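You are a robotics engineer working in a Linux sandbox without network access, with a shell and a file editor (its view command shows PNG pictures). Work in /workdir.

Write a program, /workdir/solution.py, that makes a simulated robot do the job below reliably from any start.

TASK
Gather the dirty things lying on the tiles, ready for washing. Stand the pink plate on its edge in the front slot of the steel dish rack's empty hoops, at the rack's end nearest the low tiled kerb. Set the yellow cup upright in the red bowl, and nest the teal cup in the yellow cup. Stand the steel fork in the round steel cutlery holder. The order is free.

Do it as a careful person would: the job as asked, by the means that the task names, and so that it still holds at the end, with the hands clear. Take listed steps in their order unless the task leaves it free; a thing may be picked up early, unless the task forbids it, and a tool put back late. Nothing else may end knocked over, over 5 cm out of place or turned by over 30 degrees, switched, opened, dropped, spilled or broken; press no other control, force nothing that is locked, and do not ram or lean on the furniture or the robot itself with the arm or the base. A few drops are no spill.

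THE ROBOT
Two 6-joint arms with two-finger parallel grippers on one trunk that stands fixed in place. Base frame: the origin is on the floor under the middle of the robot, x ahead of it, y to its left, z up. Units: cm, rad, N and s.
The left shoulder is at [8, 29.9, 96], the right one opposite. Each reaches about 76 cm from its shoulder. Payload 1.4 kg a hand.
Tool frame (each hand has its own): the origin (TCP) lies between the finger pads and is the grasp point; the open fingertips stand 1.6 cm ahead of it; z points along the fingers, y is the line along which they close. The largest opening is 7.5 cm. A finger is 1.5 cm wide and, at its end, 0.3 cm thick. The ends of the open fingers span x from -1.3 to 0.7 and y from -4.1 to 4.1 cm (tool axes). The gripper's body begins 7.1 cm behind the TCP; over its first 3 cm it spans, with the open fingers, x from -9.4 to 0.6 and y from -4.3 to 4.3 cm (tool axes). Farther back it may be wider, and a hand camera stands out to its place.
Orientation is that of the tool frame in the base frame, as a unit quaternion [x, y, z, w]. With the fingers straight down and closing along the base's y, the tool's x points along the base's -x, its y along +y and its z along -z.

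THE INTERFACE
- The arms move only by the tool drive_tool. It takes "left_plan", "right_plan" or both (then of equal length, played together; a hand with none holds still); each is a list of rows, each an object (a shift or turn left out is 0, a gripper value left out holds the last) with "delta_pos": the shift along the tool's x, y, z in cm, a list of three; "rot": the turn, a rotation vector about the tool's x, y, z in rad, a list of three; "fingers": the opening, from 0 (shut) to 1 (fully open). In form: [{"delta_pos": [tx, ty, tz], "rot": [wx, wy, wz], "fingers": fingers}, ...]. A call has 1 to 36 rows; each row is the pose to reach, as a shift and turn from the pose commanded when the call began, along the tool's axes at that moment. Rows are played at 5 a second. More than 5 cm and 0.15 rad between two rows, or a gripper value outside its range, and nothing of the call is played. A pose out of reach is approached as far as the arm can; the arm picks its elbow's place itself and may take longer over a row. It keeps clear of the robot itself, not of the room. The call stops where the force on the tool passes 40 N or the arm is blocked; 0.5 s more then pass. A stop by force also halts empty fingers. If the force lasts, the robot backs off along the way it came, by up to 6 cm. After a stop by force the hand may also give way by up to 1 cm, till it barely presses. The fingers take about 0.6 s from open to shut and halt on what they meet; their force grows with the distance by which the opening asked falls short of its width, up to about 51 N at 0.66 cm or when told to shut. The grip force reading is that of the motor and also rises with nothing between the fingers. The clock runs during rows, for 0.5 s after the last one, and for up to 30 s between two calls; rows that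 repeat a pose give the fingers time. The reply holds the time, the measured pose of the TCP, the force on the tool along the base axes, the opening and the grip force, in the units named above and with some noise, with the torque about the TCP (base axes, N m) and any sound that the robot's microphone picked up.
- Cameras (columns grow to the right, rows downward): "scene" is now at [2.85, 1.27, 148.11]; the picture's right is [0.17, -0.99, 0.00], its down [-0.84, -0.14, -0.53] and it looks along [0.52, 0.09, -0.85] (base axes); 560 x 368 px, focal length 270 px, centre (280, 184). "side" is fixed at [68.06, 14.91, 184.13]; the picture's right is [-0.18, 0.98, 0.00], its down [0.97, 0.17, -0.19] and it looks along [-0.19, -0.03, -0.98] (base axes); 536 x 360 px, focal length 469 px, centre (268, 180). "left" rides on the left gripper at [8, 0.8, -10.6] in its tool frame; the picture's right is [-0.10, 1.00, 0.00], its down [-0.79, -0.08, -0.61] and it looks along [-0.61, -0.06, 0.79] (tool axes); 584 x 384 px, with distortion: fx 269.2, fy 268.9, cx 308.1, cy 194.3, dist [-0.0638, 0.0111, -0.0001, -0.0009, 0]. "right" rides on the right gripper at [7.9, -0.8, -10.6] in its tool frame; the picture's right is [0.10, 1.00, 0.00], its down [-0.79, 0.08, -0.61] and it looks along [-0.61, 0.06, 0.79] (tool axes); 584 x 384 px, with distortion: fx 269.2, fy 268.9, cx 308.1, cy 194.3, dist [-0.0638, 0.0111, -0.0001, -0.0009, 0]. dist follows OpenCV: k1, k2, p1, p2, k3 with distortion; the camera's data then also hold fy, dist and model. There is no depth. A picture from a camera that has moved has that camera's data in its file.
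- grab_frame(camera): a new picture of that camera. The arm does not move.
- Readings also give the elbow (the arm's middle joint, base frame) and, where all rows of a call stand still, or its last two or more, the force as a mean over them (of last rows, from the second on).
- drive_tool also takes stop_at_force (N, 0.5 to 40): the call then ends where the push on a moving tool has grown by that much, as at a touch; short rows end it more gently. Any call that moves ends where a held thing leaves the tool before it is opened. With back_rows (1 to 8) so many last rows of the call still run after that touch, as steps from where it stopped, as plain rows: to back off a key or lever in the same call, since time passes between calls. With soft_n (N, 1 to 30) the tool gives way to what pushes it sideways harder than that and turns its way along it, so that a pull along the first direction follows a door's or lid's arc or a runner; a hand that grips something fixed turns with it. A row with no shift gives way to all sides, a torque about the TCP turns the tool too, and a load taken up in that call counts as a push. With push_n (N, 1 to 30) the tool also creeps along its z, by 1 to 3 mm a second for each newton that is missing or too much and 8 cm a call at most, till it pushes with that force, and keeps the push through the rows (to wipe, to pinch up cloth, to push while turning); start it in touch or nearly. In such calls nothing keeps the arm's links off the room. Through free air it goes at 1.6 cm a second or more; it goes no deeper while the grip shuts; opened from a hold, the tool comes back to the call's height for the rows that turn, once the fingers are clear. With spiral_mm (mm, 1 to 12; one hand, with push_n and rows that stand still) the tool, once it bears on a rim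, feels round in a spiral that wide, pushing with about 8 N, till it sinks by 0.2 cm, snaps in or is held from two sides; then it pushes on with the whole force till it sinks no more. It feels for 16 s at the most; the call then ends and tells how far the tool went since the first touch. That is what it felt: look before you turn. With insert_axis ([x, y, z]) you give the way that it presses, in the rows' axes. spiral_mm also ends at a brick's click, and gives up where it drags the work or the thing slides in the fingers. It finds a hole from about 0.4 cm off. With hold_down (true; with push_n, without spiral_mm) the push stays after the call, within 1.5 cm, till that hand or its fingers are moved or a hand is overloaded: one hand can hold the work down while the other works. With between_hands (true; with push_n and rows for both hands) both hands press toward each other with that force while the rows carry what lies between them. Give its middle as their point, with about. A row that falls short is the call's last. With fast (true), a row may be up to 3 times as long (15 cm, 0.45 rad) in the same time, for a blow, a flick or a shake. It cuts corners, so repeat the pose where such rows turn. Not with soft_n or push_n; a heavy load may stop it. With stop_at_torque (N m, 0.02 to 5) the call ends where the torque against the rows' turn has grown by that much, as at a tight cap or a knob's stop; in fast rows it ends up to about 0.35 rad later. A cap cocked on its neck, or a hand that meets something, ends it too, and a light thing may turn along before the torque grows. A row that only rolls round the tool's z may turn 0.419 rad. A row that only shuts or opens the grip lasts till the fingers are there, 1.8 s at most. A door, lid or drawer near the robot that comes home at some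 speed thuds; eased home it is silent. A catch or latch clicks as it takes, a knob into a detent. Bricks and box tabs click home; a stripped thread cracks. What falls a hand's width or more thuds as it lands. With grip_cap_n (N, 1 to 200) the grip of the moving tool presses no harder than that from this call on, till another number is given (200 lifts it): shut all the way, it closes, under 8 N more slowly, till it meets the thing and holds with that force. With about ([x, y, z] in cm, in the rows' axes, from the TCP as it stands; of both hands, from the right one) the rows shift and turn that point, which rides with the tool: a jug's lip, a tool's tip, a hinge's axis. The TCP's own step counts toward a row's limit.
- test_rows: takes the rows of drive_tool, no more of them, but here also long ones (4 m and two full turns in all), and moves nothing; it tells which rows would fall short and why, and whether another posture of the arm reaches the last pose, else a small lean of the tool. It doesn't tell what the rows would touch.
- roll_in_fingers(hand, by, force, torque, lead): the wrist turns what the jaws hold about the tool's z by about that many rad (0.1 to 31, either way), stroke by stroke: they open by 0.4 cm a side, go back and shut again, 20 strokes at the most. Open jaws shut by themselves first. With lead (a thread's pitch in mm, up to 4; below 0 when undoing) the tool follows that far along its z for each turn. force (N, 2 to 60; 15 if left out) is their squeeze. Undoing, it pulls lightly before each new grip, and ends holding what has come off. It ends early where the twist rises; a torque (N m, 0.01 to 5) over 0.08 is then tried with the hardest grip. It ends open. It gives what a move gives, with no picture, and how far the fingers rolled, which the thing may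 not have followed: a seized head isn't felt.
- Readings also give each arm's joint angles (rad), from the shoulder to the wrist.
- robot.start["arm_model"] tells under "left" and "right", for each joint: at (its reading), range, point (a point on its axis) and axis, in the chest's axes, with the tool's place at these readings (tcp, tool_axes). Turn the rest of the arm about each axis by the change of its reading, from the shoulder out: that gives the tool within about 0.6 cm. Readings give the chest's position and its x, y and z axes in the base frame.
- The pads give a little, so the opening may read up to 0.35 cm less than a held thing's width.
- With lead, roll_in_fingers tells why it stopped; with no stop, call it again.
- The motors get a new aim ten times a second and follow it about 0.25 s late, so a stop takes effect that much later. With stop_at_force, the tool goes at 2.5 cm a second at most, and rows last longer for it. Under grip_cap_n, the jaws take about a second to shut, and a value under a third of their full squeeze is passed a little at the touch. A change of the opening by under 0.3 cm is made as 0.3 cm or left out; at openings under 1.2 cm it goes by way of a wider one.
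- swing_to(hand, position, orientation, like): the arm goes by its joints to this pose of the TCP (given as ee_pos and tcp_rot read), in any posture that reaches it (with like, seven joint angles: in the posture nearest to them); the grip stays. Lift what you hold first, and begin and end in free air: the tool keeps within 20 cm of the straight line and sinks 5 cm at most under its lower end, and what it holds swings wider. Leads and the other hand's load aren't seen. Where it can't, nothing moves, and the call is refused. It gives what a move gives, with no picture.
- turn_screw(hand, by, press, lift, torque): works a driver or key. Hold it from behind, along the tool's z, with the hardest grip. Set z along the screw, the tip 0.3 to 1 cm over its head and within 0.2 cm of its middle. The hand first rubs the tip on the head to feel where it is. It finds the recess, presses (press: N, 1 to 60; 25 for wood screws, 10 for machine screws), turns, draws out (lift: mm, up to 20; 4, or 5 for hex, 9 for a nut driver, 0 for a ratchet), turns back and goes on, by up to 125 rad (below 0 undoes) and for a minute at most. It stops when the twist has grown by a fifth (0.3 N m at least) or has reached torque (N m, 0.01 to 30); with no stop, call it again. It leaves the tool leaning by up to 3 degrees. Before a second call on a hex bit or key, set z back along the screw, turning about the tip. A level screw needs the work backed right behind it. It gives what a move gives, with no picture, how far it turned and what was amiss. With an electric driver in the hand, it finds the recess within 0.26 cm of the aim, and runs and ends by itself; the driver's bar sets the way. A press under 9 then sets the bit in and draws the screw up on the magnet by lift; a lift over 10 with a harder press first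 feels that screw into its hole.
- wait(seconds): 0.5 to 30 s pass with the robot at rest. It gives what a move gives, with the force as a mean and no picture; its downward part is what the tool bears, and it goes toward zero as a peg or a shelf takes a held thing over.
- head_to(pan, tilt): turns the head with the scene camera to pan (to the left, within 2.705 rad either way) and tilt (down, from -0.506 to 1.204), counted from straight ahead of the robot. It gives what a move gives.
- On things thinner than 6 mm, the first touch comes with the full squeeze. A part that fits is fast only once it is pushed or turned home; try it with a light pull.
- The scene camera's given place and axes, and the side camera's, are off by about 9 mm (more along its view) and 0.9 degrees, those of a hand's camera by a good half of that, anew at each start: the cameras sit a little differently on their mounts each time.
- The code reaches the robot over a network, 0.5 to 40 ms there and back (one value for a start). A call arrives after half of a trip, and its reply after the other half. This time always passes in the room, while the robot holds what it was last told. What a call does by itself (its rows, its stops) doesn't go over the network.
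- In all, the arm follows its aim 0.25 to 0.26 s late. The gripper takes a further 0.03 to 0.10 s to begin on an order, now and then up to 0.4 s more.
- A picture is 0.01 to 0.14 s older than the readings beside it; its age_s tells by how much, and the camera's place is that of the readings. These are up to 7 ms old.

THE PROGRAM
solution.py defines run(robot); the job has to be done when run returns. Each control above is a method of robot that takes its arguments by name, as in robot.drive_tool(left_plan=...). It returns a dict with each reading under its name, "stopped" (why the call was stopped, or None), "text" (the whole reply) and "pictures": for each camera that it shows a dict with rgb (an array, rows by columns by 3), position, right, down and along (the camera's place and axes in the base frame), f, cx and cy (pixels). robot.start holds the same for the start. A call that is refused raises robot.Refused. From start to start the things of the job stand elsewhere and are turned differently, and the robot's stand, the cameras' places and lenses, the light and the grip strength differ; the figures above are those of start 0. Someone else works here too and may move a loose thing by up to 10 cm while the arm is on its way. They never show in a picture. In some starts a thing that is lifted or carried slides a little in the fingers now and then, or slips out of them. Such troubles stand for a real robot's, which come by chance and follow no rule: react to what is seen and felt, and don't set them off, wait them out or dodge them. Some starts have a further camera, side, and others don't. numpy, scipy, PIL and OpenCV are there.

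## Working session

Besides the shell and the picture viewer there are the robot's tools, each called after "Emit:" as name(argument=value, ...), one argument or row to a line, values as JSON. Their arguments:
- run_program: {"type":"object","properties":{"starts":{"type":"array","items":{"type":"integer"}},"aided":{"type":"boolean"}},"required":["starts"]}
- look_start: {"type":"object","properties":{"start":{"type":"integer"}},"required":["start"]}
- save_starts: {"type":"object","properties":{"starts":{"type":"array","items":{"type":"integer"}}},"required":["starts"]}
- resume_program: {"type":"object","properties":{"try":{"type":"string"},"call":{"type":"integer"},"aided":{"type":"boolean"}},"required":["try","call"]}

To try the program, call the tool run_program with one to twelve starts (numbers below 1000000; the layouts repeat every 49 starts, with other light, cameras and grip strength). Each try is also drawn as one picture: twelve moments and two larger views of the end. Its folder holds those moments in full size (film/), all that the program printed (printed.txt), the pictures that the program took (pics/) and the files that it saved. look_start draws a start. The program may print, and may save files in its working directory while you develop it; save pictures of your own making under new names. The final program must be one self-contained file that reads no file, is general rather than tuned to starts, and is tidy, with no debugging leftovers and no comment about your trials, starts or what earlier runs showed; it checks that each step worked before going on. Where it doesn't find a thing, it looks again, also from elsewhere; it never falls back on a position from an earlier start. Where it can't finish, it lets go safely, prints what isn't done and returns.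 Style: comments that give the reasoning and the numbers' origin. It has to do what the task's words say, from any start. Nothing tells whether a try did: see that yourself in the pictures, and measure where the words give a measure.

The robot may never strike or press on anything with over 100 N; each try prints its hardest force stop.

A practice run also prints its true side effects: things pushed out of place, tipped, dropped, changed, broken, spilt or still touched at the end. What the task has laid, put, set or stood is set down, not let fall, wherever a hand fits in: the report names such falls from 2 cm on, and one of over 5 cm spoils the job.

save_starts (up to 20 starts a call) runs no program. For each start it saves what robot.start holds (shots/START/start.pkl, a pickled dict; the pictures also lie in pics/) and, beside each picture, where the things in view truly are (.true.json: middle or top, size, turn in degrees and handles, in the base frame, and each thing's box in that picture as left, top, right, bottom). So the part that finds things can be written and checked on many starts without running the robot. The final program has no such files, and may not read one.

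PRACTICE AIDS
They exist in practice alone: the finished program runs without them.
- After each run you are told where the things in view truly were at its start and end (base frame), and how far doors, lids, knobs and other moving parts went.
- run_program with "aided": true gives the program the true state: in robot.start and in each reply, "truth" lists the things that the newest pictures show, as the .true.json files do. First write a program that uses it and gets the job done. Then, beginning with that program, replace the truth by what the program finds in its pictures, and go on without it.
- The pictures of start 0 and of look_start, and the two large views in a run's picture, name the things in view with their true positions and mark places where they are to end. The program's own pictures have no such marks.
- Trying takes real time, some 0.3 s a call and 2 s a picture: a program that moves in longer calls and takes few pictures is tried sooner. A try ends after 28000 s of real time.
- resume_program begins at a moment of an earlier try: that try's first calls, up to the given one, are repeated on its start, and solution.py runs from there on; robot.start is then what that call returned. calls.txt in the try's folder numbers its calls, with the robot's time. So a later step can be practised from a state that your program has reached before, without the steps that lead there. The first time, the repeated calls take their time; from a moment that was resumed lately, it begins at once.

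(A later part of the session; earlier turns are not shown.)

Emit:
run_program(
  starts=[47536,612323,874033,164711,922497,401334,22027,348956,656334,449752,293345,626301],
)

```text
start 47536: the program ran to its end; ended at 227 s after 134 calls; force stops 0; side effects: none; picture: runs/072_start47536/film.png
truly, at the start (base frame, cm): pink plate middle [51.8, 13.0, 76.7], turned 86.0 degrees; left front plate slot top [79.2, 7.8, 84.5], turned -93.0 degrees; yellow cup middle [53.9, -4.0, 79.0], turned -93.0 degrees; dirty bowl top [28.9, 18.6, 76.0], turned 11.0 degrees; teal cup middle [34.7, 1.8, 79.0], turned 168.0 degrees; dirty cup top [53.9, -4.0, 75.6], turned -93.0 degrees; fork middle [27.2, -22.8, 76.1], turned 106.0 degrees; spoon holder top [46.9, -27.7, 75.4], turned -174.0 degrees; steel spoon holder middle [46.9, -27.7, 80.8], turned -174.0 degrees; red bowl middle [28.9, 18.6, 78.2], turned 11.0 degrees; steel wok turner middle [48.8, -49.6, 85.1], turned -161.0 degrees; big wash pot middle [39.7, -52.8, 81.3], turned -106.0 degrees; blue scouring sponge middle [61.5, -22.4, 75.9]; small white bowl middle [77.6, -17.8, 92.6], turned 7.0 degrees; mint green pan middle [76.4, -17.1, 88.8], turned 149.0 degrees; blue bowl middle [83.2, -28.6, 94.7], turned -18.0 degrees
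truly, at the end (base frame, cm): pink plate middle [80.4, 7.5, 94.4], turned -102.0 degrees; left front plate slot top [79.2, 7.8, 84.5], turned -93.0 degrees; yellow cup middle [28.6, 19.6, 80.0], turned -78.0 degrees; dirty bowl top [28.9, 18.6, 76.0], turned 11.0 degrees; teal cup middle [28.6, 19.6, 84.5], turned -130.0 degrees; dirty cup top [28.6, 19.6, 76.6], turned -78.0 degrees; fork middle [48.7, -28.3, 83.3], turned 158.0 degrees; spoon holder top [47.0, -27.7, 75.4], turned -174.0 degrees; big wash pot middle [39.7, -52.8, 81.3], turned -106.0 degrees; steel wok turner middle [48.8, -49.6, 85.1], turned -161.0 degrees; steel spoon holder middle [47.0, -27.7, 80.8], turned -174.0 degrees; red bowl middle [28.9, 18.6, 78.2], turned 11.0 degrees
truly, parts that move: blue tap lever turns from 0 (shut) to 90 (open) degrees: 0 at the start, 0 to 0 on the way, 0 at the end
All four things are in their places.

start 612323: the program ran to its end; ended at 235 s after 125 calls; force stops 0; side effects: none; picture: runs/072_start612323/film.png
truly, at the start (base frame, cm): pink plate middle [51.8, 20.0, 76.7], turned 83.0 degrees; left front plate slot top [78.3, 13.9, 84.5], turned -90.0 degrees; yellow cup middle [53.8, 0.6, 79.0], turned -90.0 degrees; dirty bowl top [28.1, 9.4, 76.0], turned 86.0 degrees; teal cup middle [42.8, 0.2, 79.0], turned 168.0 degrees; dirty cup top [53.8, 0.6, 75.6], turned -90.0 degrees; fork middle [34.3, -19.3, 76.1], turned 114.0 degrees; spoon holder top [48.4, -13.6, 75.4], turned 100.0 degrees; steel wok turner middle [51.6, -45.2, 85.1], turned -157.0 degrees; steel spoon holder middle [48.4, -13.6, 80.8], turned 100.0 degrees; big wash pot middle [42.8, -49.1, 81.3], turned -103.0 degrees; blue scouring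 sponge middle [62.6, -17.3, 75.9]; red bowl middle [28.1, 9.4, 78.2], turned 86.0 degrees; small white bowl middle [78.3, -11.6, 92.6], turned 11.0 degrees; mint green pan middle [77.1, -11.0, 88.8], turned 153.0 degrees
truly, at the end (base frame, cm): pink plate middle [79.5, 13.8, 94.4], turned -79.0 degrees; left front plate slot top [78.3, 13.9, 84.5], turned -90.0 degrees; yellow cup middle [28.2, 9.3, 80.0], turned -164.0 degrees; dirty bowl top [28.1, 9.4, 76.0], turned 86.0 degrees; teal cup middle [28.2, 9.3, 85.0], turned 156.0 degrees; dirty cup top [28.2, 9.3, 76.6], turned -164.0 degrees; fork middle [50.4, -13.6, 83.4], turned 165.0 degrees; spoon holder top [48.5, -13.6, 75.4], turned 100.0 degrees; big wash pot middle [42.8, -49.1, 81.3], turned -103.0 degrees; steel wok turner middle [51.6, -45.2, 85.1], turned -157.0 degrees; white soap tub middle [42.7, -78.5, 107.6], turned 18.0 degrees
truly, parts that move: blue tap lever turns from 0 (shut) to 90 (open) degrees: 0 at the start, 0 to 0 on the way, 0 at the end
All four things are in their places.

start 874033: the program ran to its end; ended at 266 s after 139 calls; force stops 0; side effects: none; picture: runs/072_start874033/film.png
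truly, at the start (base frame, cm): pink plate middle [55.8, 20.2, 76.7], turned 96.0 degrees; left front plate slot top [81.7, 18.0, 84.5], turned -84.0 degrees; yellow cup middle [58.7, 2.2, 79.0], turned -84.0 degrees; dirty bowl top [31.2, 6.0, 76.0], turned 7.0 degrees; teal cup middle [46.1, -0.4, 79.0], turned 20.0 degrees; dirty cup top [58.7, 2.2, 75.6], turned -84.0 degrees; fork middle [36.3, -21.5, 76.1], turned -44.0 degrees; spoon holder top [54.0, -10.4, 75.4], turned -84.0 degrees; big wash pot middle [52.8, -48.3, 81.3], turned -97.0 degrees; steel wok turner middle [61.2, -43.6, 85.1], turned -151.0 degrees; steel spoon holder middle [54.0, -10.4, 80.8], turned -84.0 degrees; blue scouring sponge middle [69.3, -14.7, 75.9]; red bowl middle [31.2, 6.0, 78.2], turned 7.0 degrees; blue tap lever middle [44.6, -60.2, 120.2], turned to 0.0 degrees (shut 0.0, open 90.0)
truly, at the end (base frame, cm): pink plate middle [82.2, 17.5, 95.1], turned -89.0 degrees; left front plate slot top [81.7, 18.0, 84.5], turned -84.0 degrees; yellow cup middle [31.3, 6.6, 80.0], turned -106.0 degrees; dirty bowl top [31.2, 6.0, 76.0], turned 7.0 degrees; teal cup middle [31.3, 6.7, 84.5], turned -3.0 degrees; dirty cup top [31.3, 6.6, 76.6], turned -106.0 degrees; fork middle [55.7, -9.7, 83.3], turned -153.0 degrees; spoon holder top [54.1, -10.4, 75.4], turned -84.0 degrees; steel spoon holder middle [54.1, -10.4, 80.8], turned -84.0 degrees; red bowl middle [31.2, 6.0, 78.2], turned 7.0 degrees; big wash pot middle [52.8, -48.3, 81.3], turned -97.0 degrees; steel wok turner middle [61.2, -43.6, 85.1], turned -151.0 degrees
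truly, parts that move: blue tap lever turns from 0 (shut) to 90 (open) degrees: 0 at the start, 0 to 0 on the way, 0 at the end
teal cup: the fingers missed the teal cup
All four things are in their places.

start 164711: the program ran to its end; ended at 207 s after 120 calls; force stops 0; side effects: none; picture: runs/072_start164711/film.png
truly, at the start (base frame, cm): pink plate middle [48.0, 26.9, 76.7], turned -85.0 degrees; left front plate slot top [78.1, 22.9, 84.5], turned -85.0 degrees; yellow cup middle [54.8, 7.4, 79.0], turned -85.0 degrees; dirty bowl top [28.4, 22.0, 76.0], turned -85.0 degrees; teal cup middle [41.8, 7.9, 79.0], turned -69.0 degrees; dirty cup top [54.8, 7.4, 75.6], turned -85.0 degrees; fork middle [27.9, -4.3, 76.1], turned 138.0 degrees; spoon holder top [50.3, -6.6, 75.4], turned -23.0 degrees; big wash pot middle [48.2, -43.0, 81.3], turned -98.0 degrees; steel wok turner middle [56.7, -38.4, 85.1], turned -152.0 degrees; red bowl middle [28.4, 22.0, 78.2], turned -85.0 degrees; steel spoon holder middle [50.3, -6.6, 80.8], turned -23.0 degrees; blue scouring sponge middle [65.1, -9.6, 75.9]
truly, at the end (base frame, cm): pink plate middle [79.3, 22.9, 94.5], turned 110.0 degrees; left front plate slot top [78.1, 22.9, 84.5], turned -85.0 degrees; yellow cup middle [28.4, 22.5, 80.0], turned 177.0 degrees; dirty bowl top [28.4, 22.0, 76.0], turned -85.0 degrees; teal cup middle [28.4, 22.5, 84.5], turned -29.0 degrees; dirty cup top [28.4, 22.5, 76.6], turned 177.0 degrees; fork middle [52.1, -7.3, 83.3], turned 164.0 degrees; spoon holder top [50.4, -6.6, 75.4], turned -23.0 degrees; red bowl middle [28.4, 22.0, 78.2], turned -85.0 degrees; big wash pot middle [48.2, -43.0, 81.3], turned -98.0 degrees
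pink plate: the pink plate is not where it was
All four things are in their places.

start 922497: the program ran to its end; ended at 193 s after 108 calls; force stops 0; side effects: none; picture: runs/072_start922497/film.png
truly, at the start (base frame, cm): pink plate middle [49.3, 25.8, 76.7], turned -87.0 degrees; left front plate slot top [78.2, 21.1, 84.5], turned -86.0 degrees; yellow cup middle [54.7, 6.2, 79.0], turned -86.0 degrees; dirty bowl top [25.8, 27.7, 76.0], turned 101.0 degrees; teal cup middle [44.8, 3.4, 79.0], turned 156.0 degrees; dirty cup top [54.7, 6.2, 75.6], turned -86.0 degrees; fork middle [26.7, -1.2, 76.1], turned 90.0 degrees; spoon holder top [50.6, -10.8, 75.4], turned -99.0 degrees; steel wok turner middle [55.6, -39.7, 85.1], turned -153.0 degrees; big wash pot middle [47.0, -44.1, 81.3], turned -99.0 degrees; steel spoon holder middle [50.6, -10.8, 80.8], turned -99.0 degrees; red bowl middle [25.8, 27.7, 78.2], turned 101.0 degrees; blue scouring sponge middle [64.6, -11.1, 75.9]
truly, at the end (base frame, cm): pink plate middle [79.4, 21.0, 94.5], turned 73.0 degrees; left front plate slot top [78.2, 21.1, 84.5], turned -86.0 degrees; yellow cup middle [25.7, 27.5, 80.0], turned -171.0 degrees; dirty bowl top [25.8, 27.7, 76.0], turned 101.0 degrees; teal cup middle [25.7, 27.5, 84.5], turned -93.0 degrees; dirty cup top [25.7, 27.5, 76.6], turned -171.0 degrees; fork middle [52.2, -11.8, 83.3], turned 143.0 degrees; spoon holder top [50.6, -10.8, 75.4], turned -99.0 degrees; red bowl middle [25.8, 27.7, 78.2], turned 101.0 degrees; big wash pot middle [47.0, -44.1, 81.3], turned -99.0 degrees; white soap tub middle [48.9, -73.5, 107.6], turned 22.0 degrees
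truly, parts that move: blue tap lever turns from 0 (shut) to 90 (open) degrees: 0 at the start, 0 to 0 on the way, 0 at the end
All four things are in their places.

start 401334: the program ran to its end; ended at 203 s after 108 calls; force stops 0; side effects: none; picture: runs/072_start401334/film.png
truly, at the start (base frame, cm): pink plate middle [53.4, 16.7, 76.7], turned 89.0 degrees; left front plate slot top [80.6, 11.0, 84.5], turned -89.0 degrees; yellow cup middle [51.7, -0.2, 79.0], turned -162.0 degrees; dirty bowl top [30.3, 21.8, 76.0], turned -155.0 degrees; teal cup middle [34.1, -1.1, 79.0], turned -62.0 degrees; dirty cup top [51.7, -0.2, 75.6], turned -162.0 degrees; fork middle [31.8, -20.1, 76.1], turned -141.0 degrees; spoon holder top [51.2, -20.0, 75.4], turned 171.0 degrees; red bowl middle [30.3, 21.8, 78.2], turned -155.0 degrees; steel spoon holder middle [51.2, -20.0, 80.8], turned 171.0 degrees; steel wok turner middle [54.4, -48.4, 85.1], turned -157.0 degrees; big wash pot middle [45.6, -52.3, 81.3], turned -102.0 degrees; blue scouring sponge middle [65.1, -20.4, 75.9]; small white bowl middle [80.9, -14.6, 92.6], turned 12.0 degrees
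truly, at the end (base frame, cm): pink plate middle [81.9, 10.8, 94.6], turned -104.0 degrees; left front plate slot top [80.6, 11.0, 84.5], turned -89.0 degrees; yellow cup middle [30.9, 22.6, 80.0], turned -62.0 degrees; dirty bowl top [30.3, 21.8, 76.0], turned -155.0 degrees; teal cup middle [30.9, 22.6, 85.0], turned -24.0 degrees; dirty cup top [30.9, 22.6, 76.6], turned -62.0 degrees; fork middle [53.0, -20.1, 83.3], turned -178.0 degrees; spoon holder top [51.2, -20.0, 75.4], turned 171.0 degrees; big wash pot middle [45.6, -52.3, 81.3], turned -102.0 degrees; red bowl middle [30.3, 21.8, 78.2], turned -155.0 degrees; steel wok turner middle [54.4, -48.4, 85.1], turned -157.0 degrees
All four things are in their places.

start 22027: the program ran to its end; ended at 236 s after 128 calls; force stops 0; side effects: none; picture: runs/072_start22027/film.png
truly, at the start (base frame, cm): pink plate middle [50.0, 16.2, 76.7], turned -89.0 degrees; left front plate slot top [81.0, 11.8, 84.5], turned -88.0 degrees; yellow cup middle [56.9, -2.4, 79.0], turned -88.0 degrees; dirty bowl top [29.2, 18.9, 76.0], turned 92.0 degrees; teal cup middle [43.4, -1.2, 79.0], turned -60.0 degrees; dirty cup top [56.9, -2.4, 75.6], turned -88.0 degrees; fork middle [36.3, -22.7, 76.1], turned 69.0 degrees; spoon holder top [51.1, -16.3, 75.4], turned 20.0 degrees; red bowl middle [29.2, 18.9, 78.2], turned 92.0 degrees; steel spoon holder middle [51.1, -16.3, 80.8], turned 20.0 degrees; steel wok turner middle [56.2, -48.2, 85.1], turned -155.0 degrees; big wash pot middle [47.5, -52.4, 81.3], turned -101.0 degrees; blue scouring sponge middle [66.2, -20.0, 75.9]
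truly, at the end (base frame, cm): pink plate middle [82.2, 11.7, 94.4], turned 84.0 degrees; left front plate slot top [81.0, 11.8, 84.5], turned -88.0 degrees; yellow cup middle [29.0, 19.4, 80.0], turned -29.0 degrees; dirty bowl top [29.2, 18.9, 76.0], turned 92.0 degrees; teal cup middle [29.0, 19.4, 84.5], turned -54.0 degrees; dirty cup top [29.0, 19.4, 76.6], turned -29.0 degrees; fork middle [53.0, -16.5, 83.3], turned -180.0 degrees; spoon holder top [51.2, -16.3, 75.4], turned 20.0 degrees; big wash pot middle [47.5, -52.4, 81.3], turned -101.0 degrees; red bowl middle [29.2, 18.9, 78.2], turned 92.0 degrees; steel wok turner middle [56.2, -48.2, 85.1], turned -155.0 degrees
truly, parts that move: blue tap lever turns from 0 (shut) to 90 (open) degrees: 0 at the start, 0 to 0 on the way, 0 at the end
All four things are in their places.

start 348956: the program ran to its end; ended at 233 s after 126 calls; force stops 0; side effects: none; picture: runs/072_start348956/film.png
truly, at the start (base frame, cm): pink plate middle [50.8, 9.1, 76.7], turned 95.0 degrees; left front plate slot top [79.3, 7.0, 84.5], turned -84.0 degrees; yellow cup middle [56.2, -8.7, 79.0], turned -84.0 degrees; dirty bowl top [26.9, 13.7, 76.0], turned 82.0 degrees; teal cup middle [45.3, -8.2, 79.0], turned 1.0 degrees; dirty cup top [56.2, -8.7, 75.6], turned -84.0 degrees; fork middle [30.8, -22.9, 76.1], turned 96.0 degrees; spoon holder top [51.5, -21.2, 75.4], turned -84.0 degrees; steel spoon holder middle [51.5, -21.2, 80.8], turned -84.0 degrees; red bowl middle [26.9, 13.7, 78.2], turned 82.0 degrees; blue scouring sponge middle [66.7, -25.6, 75.9]; steel wok turner middle [58.5, -54.5, 85.1], turned -152.0 degrees; big wash pot middle [50.0, -59.2, 81.3], turned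 -97.0 degrees; small white bowl middle [81.8, -18.5, 92.6], turned 17.0 degrees
truly, at the end (base frame, cm): pink plate middle [80.5, 7.0, 94.4], turned 73.0 degrees; left front plate slot top [79.3, 7.0, 84.5], turned -84.0 degrees; yellow cup middle [26.5, 14.0, 80.0], turned -21.0 degrees; dirty bowl top [26.9, 13.7, 76.0], turned 82.0 degrees; teal cup middle [26.5, 14.0, 84.8], turned 77.0 degrees; dirty cup top [26.5, 14.0, 76.6], turned -21.0 degrees; fork middle [53.3, -21.1, 83.3], turned -175.0 degrees; spoon holder top [51.5, -21.2, 75.4], turned -84.0 degrees; big wash pot middle [50.0, -59.2, 81.3], turned -97.0 degrees
truly, parts that move: blue tap lever turns from 0 (shut) to 90 (open) degrees: 0 at the start, 0 to 0 on the way, 0 at the end
All four things are in their places.

start 656334: the program ran to its end; ended at 347 s after 171 calls; force stops 0; side effects: none; picture: runs/072_start656334/film.png
truly, at the start (base frame, cm): pink plate middle [54.7, 26.1, 76.7], turned 164.0 degrees; left front plate slot top [82.3, 18.2, 84.5], turned -93.0 degrees; yellow cup middle [57.1, 6.2, 79.0], turned -93.0 degrees; dirty bowl top [31.1, 23.8, 76.0], turned 177.0 degrees; teal cup middle [45.2, 7.8, 79.0], turned -93.0 degrees; dirty cup top [57.1, 6.2, 75.6], turned -93.0 degrees; fork middle [33.2, -5.1, 76.1], turned 102.0 degrees; spoon holder top [52.1, -4.3, 75.4], turned 2.0 degrees; steel wok turner middle [52.4, -39.4, 85.1], turned -160.0 degrees; big wash pot middle [43.4, -42.8, 81.3], turned -106.0 degrees; steel spoon holder middle [52.1, -4.3, 80.8], turned 2.0 degrees; blue scouring sponge middle [64.9, -12.1, 75.9]; red bowl middle [31.1, 23.8, 78.2], turned 177.0 degrees
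truly, at the end (base frame, cm): pink plate middle [83.5, 18.0, 94.4], turned 31.0 degrees; left front plate slot top [82.3, 18.2, 84.5], turned -93.0 degrees; yellow cup middle [31.3, 24.2, 80.0], turned -33.0 degrees; dirty bowl top [31.1, 23.8, 76.0], turned 177.0 degrees; teal cup middle [31.3, 24.2, 84.5], turned -161.0 degrees; dirty cup top [31.3, 24.2, 76.6], turned -33.0 degrees; fork middle [53.6, -3.3, 83.3], turned -143.0 degrees; spoon holder top [52.1, -4.3, 75.4], turned 2.0 degrees; big wash pot middle [43.4, -42.8, 81.3], turned -106.0 degrees; steel wok turner middle [52.4, -39.4, 85.1], turned -160.0 degrees; red bowl middle [31.1, 23.8, 78.2], turned 177.0 degrees; steel spoon holder middle [52.1, -4.3, 80.8], turned 2.0 degrees
yellow cup: the left arm cannot reach
yellow cup: the yellow cup is not where it was
pink plate: no arm can take the pink plate and bring it to its place
pink plate: no arm can take the pink plate and bring it to its place
pink plate: no arm can take the pink plate and bring it to its place
All four things are in their places.

start 449752: the program ran to its end; ended at 204 s after 116 calls; force stops 0; side effects: none; picture: runs/072_start449752/film.png
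truly, at the start (base frame, cm): pink plate middle [50.9, 25.9, 76.7], turned 17.0 degrees; left front plate slot top [78.3, 22.4, 84.5], turned -84.0 degrees; yellow cup middle [55.2, 6.7, 79.0], turned -84.0 degrees; dirty bowl top [28.0, 17.1, 76.0], turned -166.0 degrees; teal cup middle [38.6, 0.6, 79.0], turned -67.0 degrees; dirty cup top [55.2, 6.7, 75.6], turned -84.0 degrees; fork middle [30.6, -13.3, 76.1], turned -147.0 degrees; spoon holder top [52.4, -11.3, 75.4], turned 90.0 degrees; big wash pot middle [49.1, -43.8, 81.3], turned -97.0 degrees; steel wok turner middle [57.5, -39.1, 85.1], turned -152.0 degrees; steel spoon holder middle [52.4, -11.3, 80.8], turned 90.0 degrees; red bowl middle [28.0, 17.1, 78.2], turned -166.0 degrees; blue tap lever middle [40.8, -55.6, 120.2], turned to 0.0 degrees (shut 0.0, open 90.0); blue scouring sponge middle [65.7, -10.3, 75.9]
truly, at the end (base frame, cm): pink plate middle [79.5, 22.3, 94.4], turned -104.0 degrees; left front plate slot top [78.3, 22.4, 84.5], turned -84.0 degrees; yellow cup middle [28.5, 17.9, 80.0], turned -112.0 degrees; dirty bowl top [28.0, 17.1, 76.0], turned -166.0 degrees; teal cup middle [28.5, 17.9, 84.5], turned -34.0 degrees; dirty cup top [28.5, 17.9, 76.6], turned -112.0 degrees; fork middle [54.2, -11.7, 83.3], turned 167.0 degrees; big wash pot middle [49.1, -43.8, 81.3], turned -97.0 degrees; red bowl middle [28.0, 17.1, 78.2], turned -166.0 degrees
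truly, parts that move: blue tap lever turns from 0 (shut) to 90 (open) degrees: 0 at the start, 0 to 0 on the way, 0 at the end
All four things are in their places.

start 293345: the program ran to its end; ended at 174 s after 105 calls; force stops 0; side effects: none; picture: runs/072_start293345/film.png
truly, at the start (base frame, cm): pink plate middle [54.0, -10.3, 76.7], turned 87.0 degrees; left front plate slot top [80.8, -14.3, 84.5], turned -87.0 degrees; yellow cup middle [56.9, -28.7, 79.0], turned -87.0 degrees; dirty bowl top [30.9, -8.4, 76.0], turned 14.0 degrees; teal cup middle [47.8, -31.1, 79.0], turned -2.0 degrees; dirty cup top [56.9, -28.7, 75.6], turned -87.0 degrees; fork middle [30.4, -32.1, 76.1], turned 115.0 degrees; steel spoon holder middle [52.3, -49.5, 80.8], turned 69.0 degrees; red bowl middle [30.9, -8.4, 78.2], turned 14.0 degrees
truly, at the end (base frame, cm): pink plate middle [82.0, -14.4, 94.4], turned -144.0 degrees; left front plate slot top [80.8, -14.3, 84.5], turned -87.0 degrees; yellow cup middle [31.3, -8.1, 80.0], turned -120.0 degrees; dirty bowl top [30.9, -8.4, 76.0], turned 14.0 degrees; teal cup middle [31.3, -8.1, 84.7], turned 63.0 degrees; dirty cup top [31.3, -8.1, 76.6], turned -120.0 degrees; fork middle [54.2, -49.5, 83.3], turned -178.0 degrees; spoon holder top [52.4, -49.5, 75.4], turned 69.0 degrees
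truly, parts that move: blue tap lever turns from 0 (shut) to 90 (open) degrees: 0 at the start, 0 to 0 on the way, 0 at the end
All four things are in their places.

start 626301: the program ran to its end; ended at 192 s after 114 calls; force stops 0; side effects: none; picture: runs/072_start626301/film.png
truly, at the start (base frame, cm): pink plate middle [55.1, 21.2, 76.7], turned 164.0 degrees; left front plate slot top [80.7, 12.3, 84.5], turned -95.0 degrees; yellow cup middle [55.2, 1.2, 79.0], turned -95.0 degrees; dirty bowl top [31.1, 23.1, 76.0], turned 0.0 degrees; teal cup middle [42.3, 1.6, 79.0], turned 63.0 degrees; dirty cup top [55.2, 1.2, 75.6], turned -95.0 degrees; fork middle [27.7, -9.3, 76.1], turned -80.0 degrees; spoon holder top [48.2, -10.3, 75.4], turned -95.0 degrees; big wash pot middle [39.7, -47.3, 81.3], turned -108.0 degrees; steel wok turner middle [48.9, -44.2, 85.1], turned -162.0 degrees; steel spoon holder middle [48.2, -10.3, 80.8], turned -95.0 degrees; red bowl middle [31.1, 23.1, 78.2], turned 0.0 degrees; blue scouring sponge middle [62.3, -17.4, 75.9]
truly, at the end (base frame, cm): pink plate middle [81.9, 12.0, 94.5], turned -74.0 degrees; left front plate slot top [80.7, 12.3, 84.5], turned -95.0 degrees; yellow cup middle [31.5, 23.5, 80.0], turned -162.0 degrees; dirty bowl top [31.1, 23.1, 76.0], turned 0.0 degrees; teal cup middle [31.5, 23.5, 84.9], turned 101.0 degrees; dirty cup top [31.5, 23.5, 76.6], turned -162.0 degrees; fork middle [50.0, -10.0, 83.3], turned 179.0 degrees; spoon holder top [48.2, -10.2, 75.4], turned -95.0 degrees; big wash pot middle [39.7, -47.3, 81.3], turned -108.0 degrees; steel wok turner middle [48.9, -44.2, 85.1], turned -162.0 degrees; steel spoon holder middle [48.2, -10.2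, 80.8], turned -95.0 degrees; red bowl middle [31.1, 23.1, 78.2], turned 0.0 degrees
All four things are in their places.
```

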